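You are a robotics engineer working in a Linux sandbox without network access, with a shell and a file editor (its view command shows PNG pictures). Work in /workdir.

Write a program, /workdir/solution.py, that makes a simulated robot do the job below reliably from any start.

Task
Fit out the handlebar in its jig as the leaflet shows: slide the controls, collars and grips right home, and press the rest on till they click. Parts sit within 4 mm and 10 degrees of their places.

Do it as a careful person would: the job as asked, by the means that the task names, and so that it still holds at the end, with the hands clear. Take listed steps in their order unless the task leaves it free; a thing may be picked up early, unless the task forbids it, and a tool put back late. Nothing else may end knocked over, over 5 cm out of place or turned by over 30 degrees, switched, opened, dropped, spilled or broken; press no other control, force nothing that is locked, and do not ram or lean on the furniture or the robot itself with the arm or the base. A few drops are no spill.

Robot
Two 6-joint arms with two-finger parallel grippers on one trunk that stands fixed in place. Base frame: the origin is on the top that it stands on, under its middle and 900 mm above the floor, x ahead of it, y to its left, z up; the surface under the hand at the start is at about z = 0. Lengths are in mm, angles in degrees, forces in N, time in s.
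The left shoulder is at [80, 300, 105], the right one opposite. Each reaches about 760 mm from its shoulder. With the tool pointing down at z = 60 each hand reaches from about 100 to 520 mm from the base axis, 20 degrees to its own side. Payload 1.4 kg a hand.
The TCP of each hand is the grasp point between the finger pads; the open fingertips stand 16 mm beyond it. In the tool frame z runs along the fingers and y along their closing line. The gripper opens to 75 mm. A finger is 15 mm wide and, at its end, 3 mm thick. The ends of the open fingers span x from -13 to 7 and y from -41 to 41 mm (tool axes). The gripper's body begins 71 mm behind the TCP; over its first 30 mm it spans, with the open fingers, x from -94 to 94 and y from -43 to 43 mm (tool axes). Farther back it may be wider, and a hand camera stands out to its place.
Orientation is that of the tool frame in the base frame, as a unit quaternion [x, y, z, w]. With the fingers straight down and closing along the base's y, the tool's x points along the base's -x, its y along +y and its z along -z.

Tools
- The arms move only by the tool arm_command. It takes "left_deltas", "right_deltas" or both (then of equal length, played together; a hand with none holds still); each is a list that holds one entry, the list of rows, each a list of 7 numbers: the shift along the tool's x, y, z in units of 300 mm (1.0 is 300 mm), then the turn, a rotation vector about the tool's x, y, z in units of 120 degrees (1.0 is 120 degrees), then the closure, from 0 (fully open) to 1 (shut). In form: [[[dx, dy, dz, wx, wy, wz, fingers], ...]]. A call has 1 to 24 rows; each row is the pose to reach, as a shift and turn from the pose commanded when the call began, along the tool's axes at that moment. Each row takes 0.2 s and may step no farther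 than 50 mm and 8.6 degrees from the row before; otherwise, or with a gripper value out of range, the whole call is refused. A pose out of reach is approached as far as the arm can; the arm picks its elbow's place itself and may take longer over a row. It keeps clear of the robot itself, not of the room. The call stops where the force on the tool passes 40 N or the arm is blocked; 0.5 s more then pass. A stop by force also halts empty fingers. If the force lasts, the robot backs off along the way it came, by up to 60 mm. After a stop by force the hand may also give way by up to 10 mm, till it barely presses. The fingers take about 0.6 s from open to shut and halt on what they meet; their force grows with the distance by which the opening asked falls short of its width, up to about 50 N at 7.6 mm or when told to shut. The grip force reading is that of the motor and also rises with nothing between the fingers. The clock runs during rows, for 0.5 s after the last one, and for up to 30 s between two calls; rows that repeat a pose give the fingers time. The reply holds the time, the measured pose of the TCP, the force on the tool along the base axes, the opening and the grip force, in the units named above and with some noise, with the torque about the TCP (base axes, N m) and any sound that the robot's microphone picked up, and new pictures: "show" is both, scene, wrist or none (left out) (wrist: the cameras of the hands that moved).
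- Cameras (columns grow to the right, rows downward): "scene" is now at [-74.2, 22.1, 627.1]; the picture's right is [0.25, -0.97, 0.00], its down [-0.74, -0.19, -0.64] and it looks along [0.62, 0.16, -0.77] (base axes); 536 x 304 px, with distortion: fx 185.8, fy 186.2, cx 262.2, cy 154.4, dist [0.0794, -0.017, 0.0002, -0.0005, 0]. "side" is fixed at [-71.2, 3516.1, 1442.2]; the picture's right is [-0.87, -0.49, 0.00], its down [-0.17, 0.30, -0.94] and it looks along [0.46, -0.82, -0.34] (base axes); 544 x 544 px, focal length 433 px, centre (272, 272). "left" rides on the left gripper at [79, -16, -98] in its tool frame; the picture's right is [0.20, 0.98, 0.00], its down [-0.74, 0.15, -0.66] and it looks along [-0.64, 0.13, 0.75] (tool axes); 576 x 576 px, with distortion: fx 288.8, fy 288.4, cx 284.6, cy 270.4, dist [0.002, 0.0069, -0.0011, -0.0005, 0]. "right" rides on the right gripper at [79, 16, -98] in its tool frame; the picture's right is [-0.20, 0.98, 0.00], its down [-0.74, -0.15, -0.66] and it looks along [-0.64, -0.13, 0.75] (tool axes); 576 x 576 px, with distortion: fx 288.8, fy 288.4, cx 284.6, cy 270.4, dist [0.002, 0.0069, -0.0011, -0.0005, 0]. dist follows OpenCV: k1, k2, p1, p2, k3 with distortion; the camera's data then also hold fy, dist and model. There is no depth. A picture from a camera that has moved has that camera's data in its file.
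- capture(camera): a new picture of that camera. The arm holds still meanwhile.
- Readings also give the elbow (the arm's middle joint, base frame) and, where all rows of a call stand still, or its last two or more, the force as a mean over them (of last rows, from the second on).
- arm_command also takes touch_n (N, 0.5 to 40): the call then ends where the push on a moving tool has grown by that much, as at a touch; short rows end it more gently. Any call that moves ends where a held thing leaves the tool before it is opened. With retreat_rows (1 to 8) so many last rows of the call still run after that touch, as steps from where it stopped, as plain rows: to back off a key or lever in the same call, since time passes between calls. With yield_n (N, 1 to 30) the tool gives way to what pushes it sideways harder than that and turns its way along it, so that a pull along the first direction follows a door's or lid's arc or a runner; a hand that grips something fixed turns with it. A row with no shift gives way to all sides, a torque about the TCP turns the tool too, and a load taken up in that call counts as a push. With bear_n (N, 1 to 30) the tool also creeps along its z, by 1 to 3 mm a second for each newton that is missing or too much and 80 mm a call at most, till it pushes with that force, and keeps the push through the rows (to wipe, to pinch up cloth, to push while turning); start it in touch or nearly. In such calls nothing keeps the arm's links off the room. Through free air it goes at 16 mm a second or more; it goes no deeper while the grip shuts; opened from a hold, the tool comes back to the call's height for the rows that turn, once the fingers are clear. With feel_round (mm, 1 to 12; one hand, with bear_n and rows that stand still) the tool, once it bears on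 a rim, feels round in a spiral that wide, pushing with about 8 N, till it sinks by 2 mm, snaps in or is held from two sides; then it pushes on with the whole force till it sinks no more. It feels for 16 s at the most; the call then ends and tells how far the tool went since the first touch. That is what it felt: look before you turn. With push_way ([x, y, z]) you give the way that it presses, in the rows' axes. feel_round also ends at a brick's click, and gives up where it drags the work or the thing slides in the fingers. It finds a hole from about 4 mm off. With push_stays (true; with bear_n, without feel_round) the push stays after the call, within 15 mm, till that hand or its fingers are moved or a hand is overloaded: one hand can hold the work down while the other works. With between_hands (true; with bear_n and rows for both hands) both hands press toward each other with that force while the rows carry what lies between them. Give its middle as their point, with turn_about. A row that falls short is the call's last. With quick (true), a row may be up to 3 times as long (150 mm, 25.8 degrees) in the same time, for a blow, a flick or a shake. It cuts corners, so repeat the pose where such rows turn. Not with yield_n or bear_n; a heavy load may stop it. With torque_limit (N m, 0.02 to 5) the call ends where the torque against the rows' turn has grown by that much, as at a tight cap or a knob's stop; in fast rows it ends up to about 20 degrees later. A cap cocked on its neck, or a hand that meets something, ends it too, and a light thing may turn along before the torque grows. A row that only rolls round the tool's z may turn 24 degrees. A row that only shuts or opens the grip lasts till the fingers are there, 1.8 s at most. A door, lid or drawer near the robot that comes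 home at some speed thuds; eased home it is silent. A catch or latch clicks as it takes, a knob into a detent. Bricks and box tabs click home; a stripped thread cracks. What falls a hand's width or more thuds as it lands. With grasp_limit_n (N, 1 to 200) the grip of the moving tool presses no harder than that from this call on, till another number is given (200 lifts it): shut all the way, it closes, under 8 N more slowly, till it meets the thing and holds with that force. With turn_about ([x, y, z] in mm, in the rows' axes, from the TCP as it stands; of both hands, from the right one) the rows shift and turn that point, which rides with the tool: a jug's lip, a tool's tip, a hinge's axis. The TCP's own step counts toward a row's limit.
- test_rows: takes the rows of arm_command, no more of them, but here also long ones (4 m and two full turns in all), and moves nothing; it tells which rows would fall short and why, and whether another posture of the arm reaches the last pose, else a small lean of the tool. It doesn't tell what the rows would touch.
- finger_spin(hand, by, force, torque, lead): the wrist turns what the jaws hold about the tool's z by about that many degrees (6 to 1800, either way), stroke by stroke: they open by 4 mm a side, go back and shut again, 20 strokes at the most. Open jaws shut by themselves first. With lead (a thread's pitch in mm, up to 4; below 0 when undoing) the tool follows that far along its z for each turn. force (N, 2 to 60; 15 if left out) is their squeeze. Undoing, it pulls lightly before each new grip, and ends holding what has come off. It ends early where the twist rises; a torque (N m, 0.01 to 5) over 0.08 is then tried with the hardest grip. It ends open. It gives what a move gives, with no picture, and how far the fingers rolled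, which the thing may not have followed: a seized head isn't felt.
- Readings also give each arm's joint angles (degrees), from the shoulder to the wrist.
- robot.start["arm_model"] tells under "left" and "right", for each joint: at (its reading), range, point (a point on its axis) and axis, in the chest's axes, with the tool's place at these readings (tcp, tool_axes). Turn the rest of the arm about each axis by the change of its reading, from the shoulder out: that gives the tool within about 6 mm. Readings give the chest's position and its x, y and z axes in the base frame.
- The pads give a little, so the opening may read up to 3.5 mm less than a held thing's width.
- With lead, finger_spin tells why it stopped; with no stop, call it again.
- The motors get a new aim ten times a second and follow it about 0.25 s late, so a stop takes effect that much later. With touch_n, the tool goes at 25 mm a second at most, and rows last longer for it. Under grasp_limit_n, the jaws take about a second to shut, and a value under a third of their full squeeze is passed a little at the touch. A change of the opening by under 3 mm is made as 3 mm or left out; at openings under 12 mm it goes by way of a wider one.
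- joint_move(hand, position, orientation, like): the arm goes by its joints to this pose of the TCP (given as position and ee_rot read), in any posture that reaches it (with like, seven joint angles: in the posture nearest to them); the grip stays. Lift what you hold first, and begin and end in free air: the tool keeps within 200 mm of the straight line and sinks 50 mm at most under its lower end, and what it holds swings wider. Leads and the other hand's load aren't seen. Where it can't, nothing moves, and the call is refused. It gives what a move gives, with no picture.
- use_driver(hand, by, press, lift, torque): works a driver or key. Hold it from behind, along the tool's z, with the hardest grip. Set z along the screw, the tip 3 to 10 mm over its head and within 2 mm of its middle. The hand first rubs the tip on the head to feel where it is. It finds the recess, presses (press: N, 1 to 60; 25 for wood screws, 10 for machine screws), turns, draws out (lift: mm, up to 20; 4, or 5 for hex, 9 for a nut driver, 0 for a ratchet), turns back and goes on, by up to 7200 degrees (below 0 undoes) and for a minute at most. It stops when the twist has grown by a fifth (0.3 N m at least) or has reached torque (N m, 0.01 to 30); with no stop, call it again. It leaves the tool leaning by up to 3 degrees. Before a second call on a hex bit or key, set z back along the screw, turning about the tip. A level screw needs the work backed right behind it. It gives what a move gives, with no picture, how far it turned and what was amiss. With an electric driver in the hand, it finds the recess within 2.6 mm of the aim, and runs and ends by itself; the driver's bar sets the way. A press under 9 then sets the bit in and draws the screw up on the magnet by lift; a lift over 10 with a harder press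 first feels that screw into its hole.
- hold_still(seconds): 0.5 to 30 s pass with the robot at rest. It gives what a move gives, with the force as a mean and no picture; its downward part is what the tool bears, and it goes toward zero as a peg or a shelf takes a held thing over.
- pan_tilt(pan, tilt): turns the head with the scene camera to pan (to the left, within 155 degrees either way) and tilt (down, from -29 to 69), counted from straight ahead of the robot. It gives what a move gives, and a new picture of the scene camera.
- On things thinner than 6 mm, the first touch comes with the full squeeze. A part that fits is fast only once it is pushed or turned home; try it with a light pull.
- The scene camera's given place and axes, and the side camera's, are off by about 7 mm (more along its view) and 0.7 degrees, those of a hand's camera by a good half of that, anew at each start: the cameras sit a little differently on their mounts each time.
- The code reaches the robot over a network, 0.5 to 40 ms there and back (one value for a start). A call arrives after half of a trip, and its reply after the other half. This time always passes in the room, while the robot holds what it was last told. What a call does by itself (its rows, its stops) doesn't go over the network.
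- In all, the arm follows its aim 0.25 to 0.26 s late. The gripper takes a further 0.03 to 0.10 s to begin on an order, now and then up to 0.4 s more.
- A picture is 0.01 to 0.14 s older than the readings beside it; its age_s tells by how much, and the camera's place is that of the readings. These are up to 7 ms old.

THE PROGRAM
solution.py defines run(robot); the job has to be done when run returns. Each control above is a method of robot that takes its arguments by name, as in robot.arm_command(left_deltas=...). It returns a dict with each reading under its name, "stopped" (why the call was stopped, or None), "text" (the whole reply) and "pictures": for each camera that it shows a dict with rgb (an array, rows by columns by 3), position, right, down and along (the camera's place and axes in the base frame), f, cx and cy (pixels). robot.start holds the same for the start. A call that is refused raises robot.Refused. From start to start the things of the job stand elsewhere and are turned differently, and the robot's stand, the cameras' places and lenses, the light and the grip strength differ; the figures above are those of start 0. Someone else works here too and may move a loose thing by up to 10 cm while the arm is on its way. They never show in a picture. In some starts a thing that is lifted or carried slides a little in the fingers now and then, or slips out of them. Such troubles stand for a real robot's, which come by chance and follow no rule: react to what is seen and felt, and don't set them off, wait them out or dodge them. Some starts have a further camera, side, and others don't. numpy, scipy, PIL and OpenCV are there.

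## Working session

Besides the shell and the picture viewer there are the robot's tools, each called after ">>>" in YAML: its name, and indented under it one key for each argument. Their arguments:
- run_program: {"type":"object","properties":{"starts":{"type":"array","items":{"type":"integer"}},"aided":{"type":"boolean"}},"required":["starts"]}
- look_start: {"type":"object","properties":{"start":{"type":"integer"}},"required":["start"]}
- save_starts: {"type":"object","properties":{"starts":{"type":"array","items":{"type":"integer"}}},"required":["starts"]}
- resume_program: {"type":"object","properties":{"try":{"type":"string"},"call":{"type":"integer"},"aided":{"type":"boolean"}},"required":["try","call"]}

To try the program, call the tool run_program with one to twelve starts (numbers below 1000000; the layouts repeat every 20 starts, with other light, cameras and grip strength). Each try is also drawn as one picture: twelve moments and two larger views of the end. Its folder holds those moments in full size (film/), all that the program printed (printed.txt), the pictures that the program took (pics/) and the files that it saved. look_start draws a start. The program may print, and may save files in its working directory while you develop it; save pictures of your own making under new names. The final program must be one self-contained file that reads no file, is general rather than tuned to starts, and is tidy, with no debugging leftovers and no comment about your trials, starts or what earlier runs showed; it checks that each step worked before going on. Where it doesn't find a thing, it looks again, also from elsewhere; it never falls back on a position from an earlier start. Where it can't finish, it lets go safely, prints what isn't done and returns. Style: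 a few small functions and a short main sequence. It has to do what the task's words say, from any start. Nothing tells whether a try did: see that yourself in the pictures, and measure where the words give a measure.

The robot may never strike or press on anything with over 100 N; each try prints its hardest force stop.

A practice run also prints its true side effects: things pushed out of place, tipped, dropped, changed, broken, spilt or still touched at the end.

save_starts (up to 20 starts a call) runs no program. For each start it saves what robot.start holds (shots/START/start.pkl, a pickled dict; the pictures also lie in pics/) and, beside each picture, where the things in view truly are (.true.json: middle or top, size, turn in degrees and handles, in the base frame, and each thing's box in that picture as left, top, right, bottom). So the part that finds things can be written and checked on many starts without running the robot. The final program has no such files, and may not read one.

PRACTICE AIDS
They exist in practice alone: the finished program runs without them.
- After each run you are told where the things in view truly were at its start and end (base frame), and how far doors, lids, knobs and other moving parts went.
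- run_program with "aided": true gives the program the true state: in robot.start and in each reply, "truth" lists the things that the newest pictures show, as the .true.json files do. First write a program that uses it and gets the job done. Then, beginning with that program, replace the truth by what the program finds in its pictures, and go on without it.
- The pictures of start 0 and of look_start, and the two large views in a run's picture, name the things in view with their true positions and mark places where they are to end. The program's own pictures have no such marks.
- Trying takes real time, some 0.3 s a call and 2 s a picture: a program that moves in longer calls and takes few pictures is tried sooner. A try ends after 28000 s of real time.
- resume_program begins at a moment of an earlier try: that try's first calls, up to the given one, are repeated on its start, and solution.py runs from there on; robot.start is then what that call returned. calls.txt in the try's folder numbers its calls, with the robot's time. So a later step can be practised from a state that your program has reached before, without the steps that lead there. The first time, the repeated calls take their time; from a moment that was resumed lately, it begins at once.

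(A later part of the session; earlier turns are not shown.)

```bash
cd /workdir && cat dev/hooks.py && cat dev/full.py && cat mk.sh && wc -l src/*
```

```text
# ================= dev hooks
import pickle, time, traceback
np.set_printoptions(precision=1, suppress=True, linewidth=220)
LOG = open('log.txt', 'w'); REC = []; FITS = []; CALL = [0]; LAST = {'r': {}}; ARMS = {}; TRUTH = {}
def log(*a): print(f'[{CALL[0]}]', *a, file=LOG, flush=True)
SHAPES = {id(v): k for k, v in list(globals().items()) if isinstance(v, Shape)}; SHAPES.update({id(v): k for k, v in FINGERS.items()})
class Spy:
    def __init__(s, robot): s.robot, s.start, s.Refused = robot, robot.start, robot.Refused
    def __getattr__(s, name):
        def call(**kw):
            CALL[0] += 1
            t = time.time(); r = getattr(s.robot, name)(**kw); LAST['r'] = r; r['wall'] = (t, time.time())
            r['aims'] = {k: (a.aim.copy(), a.sag.copy()) for k, a in ARMS.items()}
            REC.append((name, kw, {k: ({c: {a: b for a, b in p.items() if a != 'rgb'} for c, p in v.items()} if k == 'pictures' else v) for k, v in r.items()}))
            extra = [l for l in r['text'].split('\n') if l.strip() and not l.startswith(('time', 'left_', 'right_', 'chest', 'head pan', 'left joints', 'right joints', 'stops so far'))]
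            if extra or name != 'arm_command': log('TEXT', name[:5], ' | '.join(extra)[:130], 'F', r['left_force'], r['right_force'])
            if CALL[0] % 100 == 0: dump()
            return r
        return call
_init = Arm.__init__
def init(s, robot, side): _init(s, robot, side); ARMS[side] = s
Arm.__init__ = init
_fit = Picture.fit
def fit_(s, group, guess, spread, others):
    out = _fit(s, group, guess, spread, others); nm = lambda g: [(SHAPES.get(id(a), 'GRIP'), T) for a, T in g]
    if not LAST.get('finding'): FITS.append(dict(call=CALL[0], group=nm(group), guess=guess, spread=spread, others=nm(others), out=out))
    return out
Picture.fit = fit_
def v6(T):
    v = between(np.eye(4), T); return np.r_[v[:3], np.degrees(v[3:])]
def truth(part):
    key = part.name.split()[-1]
    c = [t for t in LAST['r'].get('truth') or [] if key in t['name'] and (key not in ('grip', 'display') or t['name'].split()[-1] == key)]
    c.sort(key=lambda t: norm(np.array(t['centre']) - [250, 70, 94] - part.pose[:3, 3]))
    if not c: return ''
    sk = carry(part.pose, part.shape.skin); mid = (sk.min(0) + sk.max(0)) / 2
    return f"true-est {np.array(c[0]['centre']) - [250, 70, 94] - mid} yaw {c[0]['yaw']} tilt {c[0]['tilt']}"
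def tell(arm, part, tag):
    qs = ' '.join(('j' if f['group'][0][0] == 'JIG' else '') + '%d' % (100 * f['out'][2]) for f in FITS[-5:] if f['call'] == CALL[0])
    rel = np.r_[part.pose[:3, 3] - part.home[:3, 3], v6(pose(R=part.pose[:3, :3] @ part.home[:3, :3].T))[3:]]
    log(f"{tag} {part.name} q {qs} rel", rel, 'tcp', carry(inv(part.pose), arm.tool()[:3, 3]), 'f', arm.force, 'op', arm.opening, truth(part))
def wrap(name, after=None, before=None):
    f = globals()[name]
    def g(*a, **k):
        if before: before(*a, **k)
        try: out = f(*a, **k)
        except Setback as e: log('SETBACK in', name, e); raise
        if after: after(out, *a, **k)
        return out
    globals()[name] = g
wrap('see_held', lambda out, arm, *a: tell(arm, arm.held, 'held'))
wrap('see_part', lambda out, arm, part, *a: tell(arm, part, 'seen' if out else 'UNSEEN'))
def found(out, part, *a):
    LAST['finding'] = False
    if not out: return log('MISSING', part.name)
    e = min((part.pose[:2, 3] - np.subtract(v, (250, 70)) for k, v in KNOWN.items() if k == part.name or 'signal' in k and 'signal' in part.name), key=norm)
    log('found', part.name, e, round((heading(part.pose) - heading(part.home) + 180) % 360 - 180))
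wrap('find', found, lambda *a: LAST.update(finding=True))
wrap('plan_hold', lambda out, arm, part, parts: log('PLAN', part.name, arm.side, 't', LAST['r'].get('time'), 'lean', round(np.degrees(np.arccos(-out[0][2, 2]))), 'yaw', [round(np.degrees(np.arctan2(-T[0, 1], T[1, 1]))) for T in (part.pose @ out[0], out[2] @ out[0])], out[1]))
for _n in ('pick', 'thread', 'slide', 'press', 'let_go', 'insert', 'recover', 'survey', 'park', 'inspect', 'put_away'):
    if _n in globals(): wrap(_n, None, None if _n == 'park' else lambda *a, _n=_n: log('>>', _n))
def inspected(out, arms, parts):
    for p in parts:
        if p.pose is not None: log('FINAL', p.name, p.fitted, p.heard, np.r_[p.pose[:3, 3] - p.home[:3, 3], v6(pose(R=p.pose[:3, :3] @ p.home[:3, :3].T))[3:]])
wrap('inspect', inspected)
_print = print
def print(*a): log('PRINT', *a); _print(*a)
def dump():
    pickle.dump(dict(rec=REC, fits=FITS), open('rec.pkl', 'wb'))
KNOWN = {'light switch': (386, 102), 'bell': (378, 212), 'throttle': (320, -200), 'brake lever': (290, 292), 'right collar': (240, -204), 'left collar': (240, 308), 'right grip': (382, -254),
         'left grip': (382, 358), 'right end cap': (240, -252), 'left end cap': (240, 356), 'display': (378, 158), 'cover': (308, -276), 'key': (360, -174), 'lamp': (379, 267), 'right signal': (336, -142), 'left signal': (388, -142)}
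main = globals().get('run')
def run(robot):
    t0 = time.process_time()
    try: experiment(Spy(robot))
    except Exception: log(traceback.format_exc()); print(traceback.format_exc()[-600:])
    log('END cpu', time.process_time() - t0, 'time', LAST['r'].get('time')); dump()
def which(robot): return int(round(robot.start['left_position'][2] * 10 + robot.start['right_position'][2] * 10))
def experiment(robot): main(robot)
#!/bin/bash
cd /workdir; cat src/[a-g]_*.py > dev/core.py
if [ -n "$1" ]; then cat dev/core.py dev/hooks.py dev/$1.py > solution.py; else cat src/*.py > solution.py; fi
python -m py_compile solution.py
  178 src/a_geometry.py
  153 src/b_things.py
  105 src/c_picture.py
  201 src/d_arm.py
  129 src/e_looking.py
  274 src/f_job.py
   80 src/g_main.py
 1120 total
```

```bash
cd /workdir && cat src/a_geometry.py src/b_things.py
```

```text
"""Fits out the handlebar in the leaflet's order.

The world frame is the jig's: origin in the middle of the bar, y along it to the left, z up. Poses are
4 x 4 matrices, lengths are in mm. Things are found by colour in the hand cameras' pictures and then
measured by fitting their outlines; the jig serves as the target that corrects the arms' readings.
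"""
from contextlib import suppress

import cv2
import numpy as np
from scipy.spatial import cKDTree
from scipy.spatial.transform import Rotation

inv, norm = np.linalg.inv, np.linalg.norm
UP = np.array([0.0, 0.0, 1.0])
RANDOM = np.random.default_rng(0)


# ---------------------------------------------------------------- poses

def pose(p=(0, 0, 0), R=np.eye(3)):
    T = np.eye(4)
    T[:3, :3], T[:3, 3] = R, p
    return T


def twist(v):
    """The pose of a shift and a rotation vector."""
    return pose(v[:3], cv2.Rodrigues(np.array(v[3:], float))[0])


def between(A, B):
    """Shift and rotation vector that lead from pose A to pose B, in A's axes."""
    T = inv(A) @ B
    return np.r_[T[:3, 3], Rotation.from_matrix(T[:3, :3]).as_rotvec()]


def turn(axis, degrees):
    return twist(np.r_[0, 0, 0, np.eye(3)["xyz".index(axis)] * np.radians(degrees)])


def heading(T):
    return np.degrees(np.arctan2(T[1, 0], T[0, 0]))


def shifted(T, by):
    return pose(by) @ T


def carry(T, points):
    return np.asarray(points) @ T[:3, :3].T + T[:3, 3]


def unit(v):
    return v / (norm(v, axis=-1, keepdims=True) + 1e-12)


def doubt(mm, degrees):
    """Covariance of a pose from the spreads of its shift and its turn."""
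    return np.diag(np.r_[np.ones(3) * mm, np.ones(3) * np.radians(degrees)] ** 2)


def pointing(yaw, lean, roll=0):
    """Fingers down with the camera toward the robot, then leant to the camera's side and turned."""
    return turn("z", yaw) @ turn("x", roll) @ turn("y", 180 - lean)


# ---------------------------------------------------------------- shapes

def loft(outlines, at=(0, 0, 0), axis="z"):
    """A solid through stacked outlines: its quads, its edges and the two quads that meet at each edge."""
    P = np.roll(np.array(outlines, float), "zxy".index(axis), axis=2) + at
    Q = np.roll(P, -1, axis=1)
    quads = np.stack([P[:-1], Q[:-1], Q[1:], P[1:]], 2)
    n = np.arange(quads[..., 0, 0].size).reshape(quads.shape[:2])
    edges = np.r_[np.stack([P[1:-1], Q[1:-1]], 2), np.stack([P[:-1], P[1:]], 2)]
    sides = np.r_[np.stack([n[:-1], n[1:]], 2), np.stack([np.roll(n, 1, 1), n], 2)]
    return quads.reshape(-1, 4, 3), edges.reshape(-1, 2, 3), sides.reshape(-1, 2)


def lathe(profile, at=(0, 0, 0), axis="z", start=0.0, n=28):
    """A round solid from (radius, height) pairs; a start angle leaves a flat on it."""
    a = np.linspace(start, 2 * np.pi - start, n, endpoint=start > 0)
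    return loft([np.c_[r * np.cos(a), r * np.sin(a), np.full(n, h)] for r, h in profile], at, axis)


def oblong(profile, at=(0, 0, 0)):
    """A solid from (half length, half width, height) triples."""
    return loft([[(a, b, h), (-a, b, h), (-a, -b, h), (a, -b, h)] for a, b, h in profile], at)


def box(x0, x1, half, z0, z1, y=0):
    a = (x1 - x0) / 2
    return oblong([(0, 0, z0), (a, half, z0), (a, half, z1), (0, 0, z1)], (x0 + a, y, 0))


def rounded_box(x0, x1, half, z0, z1, r):
    bend = np.radians([0, 30, 60, 90])
    a = np.concatenate([bend + k * np.pi / 2 for k in range(4)])
    corners = np.repeat([(1, 1), (-1, 1), (-1, -1), (1, -1)], 4, axis=0) * ((x1 - x0) / 2 - r, half - r)
    levels = [(0, 0, z0)] + [(1, r * np.sin(b), z0 + r - r * np.cos(b)) for b in bend]
    levels += [(1, r * np.cos(b), z1 - r + r * np.sin(b)) for b in bend] + [(0, 0, z1)]
    return loft([np.c_[k * corners + s * np.c_[np.cos(a), np.sin(a)], np.full(16, h)] for k, s, h in levels],
                ((x0 + x1) / 2, 0, 0))


def tube(outer, inner, half, flat=np.inf):
    """A tube along y, whose bore may have a flat at its top."""
    a = np.arange(28) * np.pi / 14
    skin, bore = (np.c_[np.minimum(r * np.cos(a), top), r * np.sin(a)] for r, top in ((outer, np.inf), (inner, flat)))
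    stations = (bore, -half), (skin, -half), (skin, half), (bore, half), (bore, -half), (skin, -half)
    return loft([np.c_[outline, np.full(28, y)] for outline, y in stations], axis="y")


def dome(r, z0, z1, top):
    return [(0, z0), (r, z0)] + [(r * np.cos(a), z1 + (top - z1) * np.sin(a)) for a in np.linspace(0, np.pi / 2, 7)]


def rod(path, r):
    """A round rod along level points (x, y, z) that run in y."""
    a = np.arange(12) * np.pi / 6
    stations = [(path[0], 0)] + [(p, r) for p in path] + [(path[-1], 0)]
    return loft([np.c_[z + s * np.cos(a), x + s * np.sin(a), np.full(12, y)] for (x, y, z), s in stations], axis="y")


def dotted(quads):
    """Points about 3 mm apart all over the quads."""
    def dots(a, b, c, d):
        s, t = (np.linspace(0, 1, 2 + int(max(norm(u), norm(v)) / 3)) for u, v in ((b - a, c - d), (d - a, c - b)))
        s, t = s[:, None, None], t[:, None]
        return ((a + s * (b - a)) * (1 - t) + (d + s * (c - d)) * t).reshape(-1, 3)
    points = np.concatenate([dots(*quad) for quad in quads])
    return points[np.unique(np.round(points / 2.5), axis=0, return_index=True)[1]]


class Shape:
    """Solids that form one rigid thing."""

    def __init__(self, *solids):
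        starts = np.cumsum([0] + [len(solid[0]) for solid in solids])
        self.quads = np.concatenate([solid[0] for solid in solids])
        self.edges = np.concatenate([solid[1] for solid in solids])
        self.sides = np.concatenate([solid[2] + start for solid, start in zip(solids, starts)])
        self.normals = unit(np.cross(self.quads[:, 2] - self.quads[:, 0], self.quads[:, 3] - self.quads[:, 1]))
        self.real = (norm(self.normals[self.sides], axis=2) > 0.5).all(1)
        self.real &= norm(self.edges[:, 0] - self.edges[:, 1], axis=1) > 1e-6
        self.sharp = self.normals[self.sides].prod(1).sum(1) < 0.8
        self.skin, self.skins = dotted(self.quads), [dotted(solid[0]) for solid in solids]

    def facing(self, eye):
        return ((eye - self.quads[:, 0]) * self.normals).sum(1) > 1e-6

    def outline(self, eye, step):
        """Points on the rims and sharp edges that face the eye, step radians apart, with their directions."""
        front = self.facing(eye)[self.sides]
        shown = self.real & ((front[:, 0] != front[:, 1]) | (self.sharp & front.all(1)))
        a, b = self.edges[shown, 0], self.edges[shown, 1]
        length = np.cumsum(np.r_[0, norm(unit(a - eye) - unit(b - eye), axis=1)])
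        t = np.interp(np.arange(step / 2, length[-1], step), length, np.arange(len(length)))
        a, b, t = a[t.astype(int)], b[t.astype(int)], t[:, None] % 1
        near = t * norm(a - eye, axis=1, keepdims=True) / norm(b - eye, axis=1, keepdims=True)
        return a + near / (1 - t + near) * (b - a), unit(b - a)


def hidden(points, blockers):
    """Which points lie behind one of the blockers (shape, pose), all in the camera's axes."""
    out, rays = np.zeros(len(points), bool), unit(points)
    for shape, T in blockers:
        front = shape.facing(inv(T)[:3, 3])
        quads, normals = carry(T, shape.quads[front]), shape.normals[front] @ T[:3, :3].T
        middle = unit(quads.sum((0, 1)))
        cone = (unit(quads) @ middle).min(initial=1)
        near = np.flatnonzero(~out & ((rays @ middle >= cone) | (cone < 0.1)))
        behind = points[near] @ normals.T < (normals * quads[:, 0]).sum(1) - 0.15
        for k in range(4):
            behind &= points[near] @ np.cross(quads[:, k], quads[:, (k + 1) % 4]).T <= 0
        out[near] = behind.any(1)
    return out


# ---------------------------------------------------------------- the hand, the jig and the parts

def finger(side):
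    sections = [(-69, 0, 0, 3, 0), (-69, -94, 6.3, 3, 27), (-58, -90, 6.3, 3, 26), (-45, -60.3, 6.3, 3.1, 19),
                (-10.3, -28.6, 6.3, 0.8, 6.7), (16, -5.4, 6.7, -0.1, 2.6), (16, 0, 0, 1, 0)]
    return Shape(loft([[(x1, side * (gap + thick), z), (x0, side * (gap + thick), z), (x0, side * gap, z),
                        (x1, side * gap, z)][::side] for z, x0, x1, gap, thick in sections]))


FINGERS = {side: finger(side) for side in (1, -1)}
PALM = Shape(box(-94, 8, 50, -101, -62), lathe([(0, -210), (38, -210), (38, -101), (0, -101)], (-44, 0, 0)))
CAMERA = Shape(box(-13, 13, 13, -24, 2))
FINGERTIP = pose((0.6, 0, 16))


def fingers(opening):
    return [(shape, pose((0, side * opening / 2, 0))) for side, shape in FINGERS.items()]


def hand(opening):
    return fingers(opening) + [(PALM, np.eye(4))]


MAT = -82.0          # height of the mat under the bar
TABLE = -94.0        # height of the table that the mat's board and the robot stand on
AHEAD = 178.0        # foot of the leaflet, which leans back by 1 in 5
TUBE_END = 208.0     # end of the bar's tube, out of which a tapered plug stands
BAR_END = 210.0
RIM = 5.2            # height of the rims round the sockets

JIG = Shape(
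    rounded_box(-51.5, 42, 34, -19.3, 12, 2),
    rounded_box(42, 82, 54, -9.5, -4.5, 1.5),
    lathe([(0, -TUBE_END), (11, -TUBE_END), (11, TUBE_END), (0, TUBE_END)], axis="y", start=np.arccos(8.5 / 11)),
    lathe([(0, -BAR_END), (8.1, -BAR_END), (9.3, -TUBE_END)], axis="y"),
    lathe([(9.3, TUBE_END), (8.1, BAR_END), (0, BAR_END)], axis="y"),
    lathe([(0, -56), (15, -56), (15, -34)], axis="y"),
    lathe([(15, 34), (15, 56), (0, 56)], axis="y"),
    oblong([(28.1, 23.1, 12), (28.1, 23.1, 16.3), (25.9, 20.9, 16.3), (25.9, 20.9, 12)], (6, 0, 0)),
    oblong([(10.2, 10.2, -4.5), (10.2, 10.2, 0.3), (7.8, 7.8, 0.3), (7.8, 7.8, -4.5)], (67, 0, 0)),
    lathe([(9.7, 12), (9.7, 16.3), (7.8, 16.3), (7.8, 12)], (-40, 0, 0)),
    *[lathe([(9.7, -4.5), (9.7, -0.6), (7.7, -0.6), (7.7, -4.5)], (66.8, y, 0)) for y in (42, -42)],
    *[box(-0.3, 12.3, 1.1, 11, 12.2, y) for y in (-6, -2, 2, 6)])

BAR_DOTS = np.array([(0, side * y, 8.5) for side in (1, -1) for y in range(65, 205, 27)])
JIG_COLOURS = [(BAR_DOTS, (1.05, 1.05, 1.1)),
               (np.r_[BAR_DOTS[::2] + (24, 0, 0), BAR_DOTS[1::2] - (24, 0, 8)], (0.53, 0.67, 0.75)),
               (np.array([(x, y, 12) for x in (-45, -20, 5, 30) for y in (-28, 28)]), (0.56, 0.59, 0.64))]


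def rubber(width):
    """A grip that the fingers have squashed to this width."""
    quads, edges, sides = tube(16.3, 12.6, 50)
    scale = (np.clip(width / 32.4, 0.7, 1), 1, 1)
    return Shape((quads * scale, edges * scale, sides))


RING, FOOT = tube(15.7, 12.1, 8.8, flat=9.7), box(-7.6, 7.6, 7.6, -25.6, -14.5)
SWITCH = Shape(RING, FOOT, box(-24.1, -12.9, 8.4, -3.1, 13.6), box(-24, -13.9, 5.7, 13.6, 18.5))
BELL = Shape(lathe(dome(18.6, 18.8, 23.7, 34.5)), RING, FOOT, box(-26.8, -10, 3.9, 11.8, 14.6))
THROTTLE = Shape(RING, FOOT, box(-35.3, -14.5, 8.6, -8.3, -3.8))
BRAKE = Shape(rod([(37.3, 4.6, 1.6), (45.2, 31.4, 1.6), (40.1, 71.2, 1.6), (42.1, 104, 1.6)], 4.6),
              RING, box(14.5, 41.9, 7.5, -5.1, 4.6), FOOT)
COLLAR = Shape(tube(15.7, 11.9, 4.8))
GRIP = rubber(32.4)
CAP = Shape(lathe([(0, 0), (12.7, 0), (12.7, -7), (15.7, -7), (15.7, 5.7), (13.8, 7), (0, 7)], axis="y"))
DISPLAY = Shape(box(-19.9, -13.7, 15.3, 13, 13.8), box(-24.7, 24.7, 19.9, 0, 13.7), box(-21.7, 21.7, 16.8, 13, 13.75))
COVER = Shape(oblong([(29, 24.2, 16.1), (29, 24.2, 0), (31.9, 26.9, 0), (31.9, 26.9, 16.5), (23, 18.1, 16.5),
                      (23, 18.1, 16.1), (29, 24.2, 16.1), (29, 24.2, 0)]))
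KEY = Shape(lathe([(0, 0), (6.8, 0), (6.8, 13.2), (5.4, 14.6), (0, 14.6)]))
LAMP = Shape(lathe([(0, -16), (11.2, -16), (15.8, -12), (15.8, 14.9), (13.2, 16), (0, 16)], axis="x"),
             box(-6.8, 6.8, 6.8, -23, -14))
SIGNAL = Shape(lathe(dome(9.5, 5.8, 16.3, 22.6)), lathe([(0, 0), (6.2, 0), (6.2, 5.8)]))


class Part:
    """A part with the colours of its first solids, its place, its height over the mat, and the holds that it allows."""

    def __init__(self, name, shape, colours, home, height, holds):
        self.name, self.shape, self.colours, self.home, self.holds = name, shape, colours, home, holds
        self.lying = pose((0, 0, MAT + height))
        self.on_bar = norm(home[[0, 2], 3]) < 1
        self.way = np.array([0, -np.sign(home[1, 3]), 0]) if self.on_bar else -UP
        self.entry = TUBE_END - abs(home[1, 3]) - shape.skin[:, 1].min() if self.on_bar else RIM
        along = self.way @ home[:3, :3]
        self.nose = along * (shape.skin @ along).max()
        self.soft, self.round, self.clicks = shape is GRIP, shape in (KEY, SIGNAL), shape is CAP or not self.on_bar
        self.pose, self.taken_at, self.heard, self.fitted = None, None, 0, False

    def unsure(self, mm, degrees):
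        """Covariance of its pose on the mat; the brake lever's weight tips it in its cradle."""
        return doubt((mm, mm, 1), (0.7, 5 if self.shape is BRAKE else 0.7, degrees))

    def levelled(self):
        """Its pose with the scatter of the measurement taken out: true on the jig, or upright on the mat."""
        if self.engaged():
            return self.before_home(self.shortfall())
        return pose((*self.pose[:2, 3], 0)) @ turn("z", 0 if self.round else heading(self.pose)) @ self.lying

    def before_home(self, distance):
        return shifted(self.home, -self.way * distance)

    def shortfall(self):
        """How far it still has to go along its way."""
        return (self.home[:3, 3] - self.pose[:3, 3]) @ self.way

    def engaged(self):
        """Whether it is on the bar or in its socket."""
        return self.shortfall() < self.entry - 2 and norm(np.cross(self.pose[:3, 3] - self.home[:3, 3], self.way)) < 5

    def seated(self):
        return norm(self.pose[:3, 3] - self.home[:3, 3]) < 4


def holds(tip, width, yaws, leans, roll=0):
    """Poses of the tool in a part's frame, with the widths held, best first."""
    return [(pose(tip) @ pointing(yaw, lean, roll) @ inv(FINGERTIP), width) for lean in leans for yaw in yaws]


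def leaflet():
    """The parts in the leaflet's order."""
    def pair(name, shape, colours, y, hold):
        return [Part(f"{side} {name}", shape, colours, turn("z", yaw) @ pose((0, y, 0)), 16, hold)
                for side, yaw in (("right", 180), ("left", 0))]
    leans, round_about, iron, steel = (10, 20, 0, 30), range(0, 360, 30), (0.38, 0.4, 0.43), (0.64, 0.66, 0.7)
    return [
        Part("light switch", SWITCH, [(0.17, 0.36, 0.58)], pose((0, -65, 0)), 26,
             holds((-4.2, 0, -6), 39.8, [90], [20, 25, 30], 2)),
        Part("bell", BELL, [(0.72, 0.61, 0.3)], pose((0, 65, 0)), 26, holds((0, 0, 19), 37.2, [-90], [15])),
        Part("throttle", THROTTLE, [(0.68, 0.14, 0.09)], pose((0, -83, 0)), 26,
             holds((-10, 0, -12), 51.4, [90], [38])),
        Part("brake lever", BRAKE, [(0.8, 0.82, 0.85), iron, steel], pose((0, 83, 0)), 26,
             holds((13.1, -1, -4), 58.2, [-90], [38, 34])),
        *pair("collar", COLLAR, [(0.14, 0.48, 0.29)], 97, holds((0, 2, -3.5), 31.4, [-90], [30, 20, 10])),
        *pair("grip", GRIP, [(0.62, 0.39, 0.21)], 152, holds((0, 0, -7), 32.6, [-90], [20])),
        *pair("end cap", CAP, [(0.54, 0.13, 0.08)], BAR_END, holds((0, 1, -3.5), 31.4, [-90], [30, 20, 10])),
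        Part("display", DISPLAY, [(0.48, 0.91, 0.63)], pose((6, 0, 12)), 0,
             holds((0, 0, 7.5), 49.6, [-90, 90], leans) + holds((0, 0, 7.5), 39.8, [0, 180], leans)),
        Part("cover", COVER, [(0.99, 0.62, 0.43)], pose((6, 0, 12)), 0,
             holds((0, 0, 7), 53.8, [0, 180], leans) + holds((0, 0, 7), 63.8, [-90, 90], leans)),
        Part("key", KEY, [(0.31, 0.62, 0.45)], pose((-40, 0, 12)), 0, holds((0, 0, 9.5), 13.6, round_about, [20, 10])),
        Part("lamp", LAMP, [(0.16, 0.17, 0.18)], pose((67, 0, 18.5)), 23,
             holds((0, 0, -5), 32, [-90, 90], leans) + holds((0, 0, -6), 31.6, [0, 180], leans)),
        *[Part(f"{side} signal", SIGNAL, [(0.92, 0.74, 0.37)], pose((66.8, y, -4.5)), 0,
               holds((0, 0, 10), 19.2, round_about, leans)) for side, y in (("right", -42), ("left", 42))]]


def steps(parts):
    """The parts one by one, but the end caps together: pressed against each other, they don't push the jig along."""
    caps = [part for part in parts if part.shape is CAP]
    return [caps if part in caps else [part] for part in parts if part is not caps[1]]
```

```bash
cd /workdir && cat src/c_picture.py src/d_arm.py
```

```text
# ---------------------------------------------------------------- pictures

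class Picture:
    """An undistorted picture of a hand camera. Poses and points are in the camera's axes."""

    def __init__(self, shot):
        self.f = np.array([shot["f"], shot.get("fy", shot["f"])])
        self.centre = np.array([shot["cx"], shot["cy"]]) - 0.5
        self.size = shot["rgb"].shape[1::-1]
        K = np.array([[self.f[0], 0, self.centre[0]], [0, self.f[1], self.centre[1]], [0, 0, 1]])
        maps = cv2.initUndistortRectifyMap(K, np.array(shot.get("dist", np.zeros(5))), None, K, self.size, cv2.CV_32FC1)
        self.rgb = cv2.remap(shot["rgb"], *maps, cv2.INTER_CUBIC, borderMode=cv2.BORDER_REPLICATE)
        tone = cv2.GaussianBlur(np.sqrt(self.rgb.astype(np.float32) + 10), (0, 0), 0.7)
        self.gx, self.gy = cv2.Scharr(tone, -1, 1, 0) / 32, cv2.Scharr(tone, -1, 0, 1) / 32
        xx, yy, xy = (self.gx ** 2).sum(2), (self.gy ** 2).sum(2), (self.gx * self.gy).sum(2)
        grain = np.dstack([xx - yy, 2 * xy]) / (xx + yy + 0.1)[..., None]
        self.grain = {blur: cv2.GaussianBlur(grain, (0, 0), blur) for blur in (4, 2, 1)}

    def project(self, points):
        return points[..., :2] / np.maximum(points[..., 2:], 1e-3) * self.f + self.centre

    def likeness(self, colour, width):
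        """How like the colour each pixel is, in patches up to this width. The brightest grey is taken for white."""
        rgb, colour = cv2.GaussianBlur(self.rgb.astype(np.float32), (0, 0), 1) + 8, np.float32(colour)
        rgb /= rgb[rgb.min(2) >= np.percentile(rgb.min(2), 85)].mean(0)
        value = rgb.max(2)
        tint = ((rgb / value[..., None] - colour / colour.max()) ** 2).sum(2)
        like = np.exp(-tint / 0.07 - np.log(value / colour.max()) ** 2 / 0.3)
        return cv2.morphologyEx(like, cv2.MORPH_TOPHAT, np.ones((width, width)))

    def uncovered(self, blockers):
        """1 for each pixel that shows none of the blockers, else 0."""
        mask = np.ones(self.size[::-1], np.float32)
        for shape, T in blockers:
            quads = carry(T, shape.quads[shape.facing(inv(T)[:3, 3])])
            for quad in np.int32(self.project(quads[(quads[..., 2] > 5).all(1)]).round()):
                cv2.fillConvexPoly(mask, quad, 0)
        return mask

    def visible(self, group, T, others):
        """Outline points of a group of (shape, pose) at T that are in plain view, with the edges' normals."""
        placed, found = [(shape, T @ at) for shape, at in group], []
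        for shape, at in placed:
            points, ways = shape.outline(inv(at)[:3, 3], 3.5 / self.f[0])
            found.append(np.c_[carry(at, points), ways @ at[:3, :3].T])
        found = np.concatenate(found)
        pixels = self.project(found[:, :3])
        found = found[(found[:, 2] > 30) & ((pixels > 5) & (pixels < np.subtract(self.size, 6))).all(1)]
        points, ways = np.hsplit(found[~hidden(found[:, :3], placed + others)], 2)
        along = unit(ways[:, :2] * points[:, 2:] - points[:, :2] * ways[:, 2:])
        return carry(inv(T), points), np.c_[-along[:, 1], along[:, 0]]

    def search(self, points, normals, T, spread):
        """The pose within the spread round T at which most points fall on edges of their own direction."""
        keep = slice(None, None, 1 + len(points) // 200)
        points, (a, b) = points[keep], normals[keep].T
        root, best = np.linalg.cholesky(spread), np.zeros((1, 6))
        moves = np.concatenate([np.tile(np.eye(3)[:, None], (1, len(points), 1)), np.cross(np.eye(3)[:, None], points)])
        moves = (root.T @ (moves @ T[:3, :3].T).reshape(6, -1)).astype(np.float32)
        for blur, jitter in ((4, 1.1), (2, 0.4), (2, 0.2), (1, 0.1)):
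            tries = np.r_[best, best[RANDOM.integers(len(best), size=1200)] + RANDOM.normal(0, jitter, (1200, 6))]
            pixels = self.project(carry(T, points) + (tries @ moves).reshape(len(tries), -1, 3))
            grain = cv2.remap(self.grain[blur], pixels.astype(np.float32), None, cv2.INTER_LINEAR)
            score = (grain[..., 0] * (a * a - b * b) + grain[..., 1] * 2 * a * b).mean(1) - 0.003 * (tries ** 2).sum(1)
            best = tries[np.argsort(-score)[:40]]
        return T @ twist(root @ best[0])

    def nearest_edges(self, pixels, normals, reach):
        """How far along each normal the likeliest edge lies, and its strength."""
        steps = np.arange(-np.ceil(reach) - 1, np.ceil(reach) + 1.5)
        places = (pixels[:, None] + steps[:, None] * normals[:, None]).astype(np.float32)
        gx, gy = (cv2.remap(g, places, None, cv2.INTER_LINEAR) for g in (self.gx, self.gy))
        a, b = normals.T[..., None, None]
        strength = np.maximum(norm(gx * a + gy * b, axis=2) - norm(gx * b - gy * a, axis=2), 0)
        before, here, after = strength[:, :-2], strength[:, 1:-1], strength[:, 2:]
        offset = steps[1:-1] + np.clip((before - after) / np.minimum(2 * (before - 2 * here + after), -1e-9), -1, 1)
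        merit = ((here >= before) & (here > after)) * np.sqrt(here) * np.exp(-(offset / reach) ** 2)
        best = np.arange(len(pixels)), merit.argmax(1)
        return offset[best], here[best] * (merit[best] > 0)

    def fit(self, group, guess, spread, others):
        """Pose of a rigid group, its covariance, and the share of its outline that the picture bears out."""
        T, prior = guess, inv(spread)
        for stage, reach in enumerate((None, 4, 3, 2, 2, 1.5, 1.5)):
            if stage in (0, 1, 4):
                points, normals = self.visible(group, T, others)
                if len(points) < 12:
                    return guess, spread, 0.0
            if reach is None:
                T = self.search(points, normals, T, spread)
                continue
            pixels = self.project(carry(T, points))
            offset, strength = self.nearest_edges(pixels, normals, reach)
            for _ in range(3):
                seen = carry(T, points)
                miss = offset + ((pixels - self.project(seen)) * normals).sum(1)
                slope = normals * self.f / seen[:, 2:]
                slope = np.c_[slope, -(slope * seen[:, :2]).sum(1) / seen[:, 2]] @ T[:3, :3]
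                J = np.c_[slope, np.cross(points, slope)]
                weight = np.minimum(strength / 0.3, 1) / (1 + (3 * miss / reach) ** 2) / 2
                information = prior + J.T @ (J * weight[:, None])
                T = T @ twist(np.linalg.solve(information, J.T @ (weight * miss) + prior @ between(T, guess)))
        return T, inv(information), np.mean((abs(miss) < 1) & (strength > 0.1))


# ---------------------------------------------------------------- arms

JOINTS = [0, 1, 3, 4, 5, 6]
STIFFNESS = np.repeat([80e3, 10e3], 3)                   # of the joints, in N mm a radian
PLAY = np.radians([0.3, 0.3, 0.3, 0.5, 0.5, 0.7])        # what a joint's reading is off by from move to move
OPEN = 75.0


class Setback(Exception):
    """A step did not work."""


def friction(q):
    """How far friction keeps each joint behind its aim; the shoulder's grows with its load."""
    return np.radians([0.35, 0.85 + 0.75 * np.sin(q[1]), 0.9, 0.75, 0.78, 0.75])


class Arm:
    """An arm whose flaws (place of its foot, joint offsets, play) are learnt from its pictures of the jig."""

    def __init__(self, robot, side):
        self.robot, self.side, self.outward = robot, side, 1 if side == "left" else -1
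        model = robot.start["arm_model"][side]
        self.rest, self.limits = np.radians(model["at"])[JOINTS], np.radians(model["range"])[JOINTS]
        pivots = np.array(model["point"])[JOINTS]
        self.axes, self.pivots = unit(np.array(model["axis"])[JOINTS]), pivots - pivots[0]
        self.tcp = pose(model["tcp"] - pivots[0], Rotation.from_matrix(np.transpose(model["tool_axes"])).as_matrix())
        self.foot = pose(pivots[0] + robot.start["chest position"])
        self.base, self.located = pose((-280, 0, TABLE)), False
        self.flaws = np.zeros(18)
        self.spread = np.diag(np.r_[30, 30, 12, np.radians([0.7, 0.7, 5] + [2] * 6), PLAY] ** 2)
        self.q, self.aim, self.lag, self.sag = self.rest, self.rest, np.zeros(6), np.zeros(6)
        self.asked, self.held, self.hold, self.width = OPEN, None, np.eye(4), 0
        self.note(robot.start)
        self.mount = self.find_mount(robot.start["pictures"][side])

    def note(self, reply):
        """Takes over the readings; the play of each joint that has moved is unknown again."""
        q = np.radians(reply[self.side + "_joint angles"])[JOINTS]
        self.read = pose(reply[self.side + "_position"], Rotation.from_quat(reply[self.side + "_ee_rot"]).as_matrix())
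        kept = np.r_[np.ones(12), np.exp(-abs(q - self.q) / np.radians(6))]
        self.flaws *= kept
        self.spread = self.spread * np.outer(kept, kept) + np.diag((1.02 - kept ** 2) * np.r_[np.zeros(12), PLAY] ** 2)
        self.spread[:6, :6] += doubt(0.1, 0.01)
        self.q, self.opening, self.force = q, reply[self.side + "_opening"], np.array(reply[self.side + "_force"])

    def find_mount(self, shot):
        """Where the camera truly sits on the tool, from how it sees the fingers."""
        stated = pose(shot["position"], Rotation.from_matrix(np.c_[shot["right"], shot["down"], shot["along"]]).as_matrix())
        guess = inv(stated) @ self.read
        beyond = [(Shape(box(-110, 20, 90, -101, -50)), guess)]
        return inv(Picture(shot).fit(fingers(self.opening), guess, doubt(4, 0.3), beyond)[0])

    def chain(self, q):
        """The tool's pose from the foot at these joint angles, and its Jacobian in the tool's axes."""
        T, axes, pivots = np.eye(4), [], []
        for axis, pivot, angle in zip(self.axes, self.pivots, q - self.rest):
            axes.append(T[:3, :3] @ axis)
            pivots.append(carry(T, pivot))
            R = cv2.Rodrigues(axis * angle)[0]
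            T = T @ pose(pivot - R @ pivot, R)
        T = T @ self.tcp
        return T, np.c_[np.cross(axes, T[:3, 3] - pivots) @ T[:3, :3], axes @ T[:3, :3]].T

    def tool(self, q=None, flaws=None):
        """Where the tool truly is at these readings."""
        q, flaws = self.q if q is None else q, self.flaws if flaws is None else flaws
        return self.base @ self.foot @ twist(flaws[:6]) @ self.chain(q + flaws[6:12] + flaws[12:])[0]

    def joints(self, goal, near=None):
        """The readings at which the tool is at the goal; at a joint's limit it gives up its turn first."""
        offsets, goal = self.flaws[6:12] + self.flaws[12:], inv(self.base @ self.foot @ twist(self.flaws[:6])) @ goal
        q = np.array([self.axes[0, 2] * np.arctan2(goal[1, 3], goal[0, 3]), 0.4, 1.8, 0.9, 1.57, 0]) if near is None else near
        weight, (low, high) = np.repeat([1, 20], 3), self.limits.T + [[0.02], [-0.02]]
        for _ in range(30):
            T, J = self.chain(q + offsets)
            J, miss = J * weight[:, None], between(T, goal) * weight
            step = np.linalg.solve(J.T @ J + np.eye(6), J.T @ miss)
            J[:, ((q <= low) & (step < 0)) | ((q >= high) & (step > 0))] = 0
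            step = np.linalg.solve(J.T @ J + np.eye(6), J.T @ miss)
            q = np.clip(q + step * min(1, 0.4 / (abs(step).max() + 1e-9)), low, high)
            if abs(step).max() < 1e-3:
                break
        return q

    def leeway(self, goal, force=np.zeros(3)):
        """Degrees left to the nearest joint limit with the tool pushing at the goal; below 0 if it is out of reach."""
        q = self.joints(goal)
        miss, aims = between(self.tool(q), goal), np.array([q, q + self.load(q, force)])
        return np.degrees(np.min([aims - self.limits[:, 0], self.limits[:, 1] - aims]) - norm(miss[3:])) - norm(miss[:3])

    def line(self, first, last):
        """Joint angles from first to last that take the tool along a straight line and turn it evenly."""
        start, goal = self.tool(first), self.tool(last)
        way, path = between(start, goal), []
        for share in np.linspace(0, 1, 2 + int(norm(way[:3]) / 12 + abs(last - first).max() / 0.15)):
            q = first + share * (last - first)
            T = start @ twist(share * way)
            path.append(self.joints(T if norm(way[3:]) < 0.3 else pose(T[:3, 3], self.tool(q)[:3, :3]), q))
        return path

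    def load(self, q, force):
        """How far the aims must lie beyond the joints for the held part, or the fingertips, to push with this force."""
        force = force @ self.tool(q)[:3, :3]
        point = (self.hold if self.held else FINGERTIP)[:3, 3]
        return self.chain(q)[1].T @ np.r_[force, np.cross(point, force)] / STIFFNESS

    def course(self, path, pace, force=np.zeros(3), shake=0.0):
        """Aims, one for each row, that lead through the joint angles of the path at pace mm a row.

        Each lies ahead by what friction and the push take. A fading shake at the end frees the joints of friction.
        """
        q, aims, paces, band = self.q, [self.aim], [], friction(path[-1])
        for goal, speed in zip(path, np.broadcast_to(pace, len(path))):
            load = self.sag + self.load(goal, force)
            for there in np.linspace(q, goal, 2 + int(abs(goal - q).max() / 0.03))[1:]:
                self.lag, q = np.clip(self.lag + 20 * (there - q), -band, band), there
                aims.append(q + load + self.lag)
                paces.append(speed)
        poses = [self.chain(aim)[0] for aim in aims]
        steps = np.array([between(A, B) for A, B in zip(poses, poses[1:])])
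        cost = np.maximum(norm(steps[:, :3], axis=1) / paces, norm(steps[:, 3:], axis=1) / 0.12)
        cost = np.cumsum(np.r_[0, cost + 1e-6])
        marks = np.linspace(0, cost[-1], 2 + int(cost[-1]))[1:]
        aims = list(np.transpose([np.interp(marks, cost, column) for column in np.transpose(aims)]))
        if shake:
            swings = np.linspace(shake, 0.85, 6) * np.tile([1, -1], 3)
            aims += [q + load + swing * band * [1, 1, -1, 1, 1, 1] for swing in swings.repeat(2)] + [q + load]
            self.lag = np.zeros(6)
        return np.clip(aims, *self.limits.T)

    def rows(self, aims):
        start, scale = self.chain(self.aim)[0], np.repeat([300, np.radians(120)], 3)
        return [[*map(float, between(start, self.chain(aim)[0]) / scale), 1 - self.asked / OPEN] for aim in aims]

    def follow(self, path, pace, shake=0.0):
        """Moves through free air, and learns from where the joints come to rest how far they hang."""
        play({self: self.course(path, pace, shake=shake)}, wait=3)
        miss, band = self.aim - self.q - self.sag, friction(self.q) * (0.1 if shake else 1.3)
        self.lag = np.clip(miss, -band, band)
        if abs(miss - self.lag).max() > np.radians(3):
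            raise Setback("the hand met something on its way")
        self.sag = np.clip(self.sag + np.clip(0.7 * (miss - self.lag), -0.005, 0.005), -0.015, 0.015)

    def way_to(self, goal):
        return self.line(self.q, self.joints(goal, self.q))

    def move(self, goal, pace=8, shake=0.0):
        self.follow(self.way_to(goal), pace, shake)

    def stand(self):
        """Sets the aims on the joints as they stand, since a stop leaves them at a pose that isn't told."""
        self.aim, self.lag, T = self.q, np.zeros(6), self.read
        with suppress(self.robot.Refused):
            self.note(self.robot.joint_move(hand=self.side, position=T[:3, 3].tolist(),
                                            orientation=Rotation.from_matrix(T[:3, :3]).as_quat().tolist()))

    def grip(self, opening, **options):
        self.asked = float(np.clip(opening, 0, OPEN))
        play({self: [self.aim]}, wait=2, **options)

    def learn(self, picture, group, others, moved):
        """Fits the group, which stands in the world but may have moved a little, and corrects the flaws by it."""
        def view(flaws):
            return inv(self.tool(flaws=flaws) @ self.mount)
        guess = view(self.flaws)
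        J = np.transpose([between(guess, view(self.flaws + 1e-4 * e)) / 1e-4 for e in np.eye(18)])
        before = self.spread + moved * np.pad(doubt(5, 0.8), (0, 12))
        spread = J @ before @ J.T
        T, left, quality = picture.fit(group, guess, spread, others)
        if quality > 0.5:
            gain = before @ J.T @ inv(spread)
            for _ in range(3):
                self.flaws = self.flaws + gain @ between(view(self.flaws), T)
            self.spread = before - gain @ (spread - left) @ gain.T
        return quality


def play(courses, wait=0, **options):
    """Takes one arm or both through their aims and then waits so many rows. Clicks are put down to the held parts."""
    count, robot = max(map(len, courses.values())) + wait, next(iter(courses)).robot
    for first in range(0, count, 24):
        aims = {arm: [course[min(i, len(course) - 1)] for i in range(first, min(first + 24, count))]
                for arm, course in courses.items()}
        try:
            reply = robot.arm_command(**{arm.side + "_deltas": [arm.rows(aims[arm])] for arm in courses}, **options)
        except robot.Refused as refusal:
            raise Setback(f"a move was refused ({refusal})")
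        sounds = str(reply.get("heard"))
        for arm in courses:
            arm.note(reply)
            arm.aim = aims[arm][-1]
            if arm.held:
                arm.held.heard += (sounds.count("snap") - sounds.count("pop")) / len(courses)
        if reply["stopped"]:
            for arm in courses:
                arm.stand()
            raise Setback("the hand was stopped")
    return reply
```

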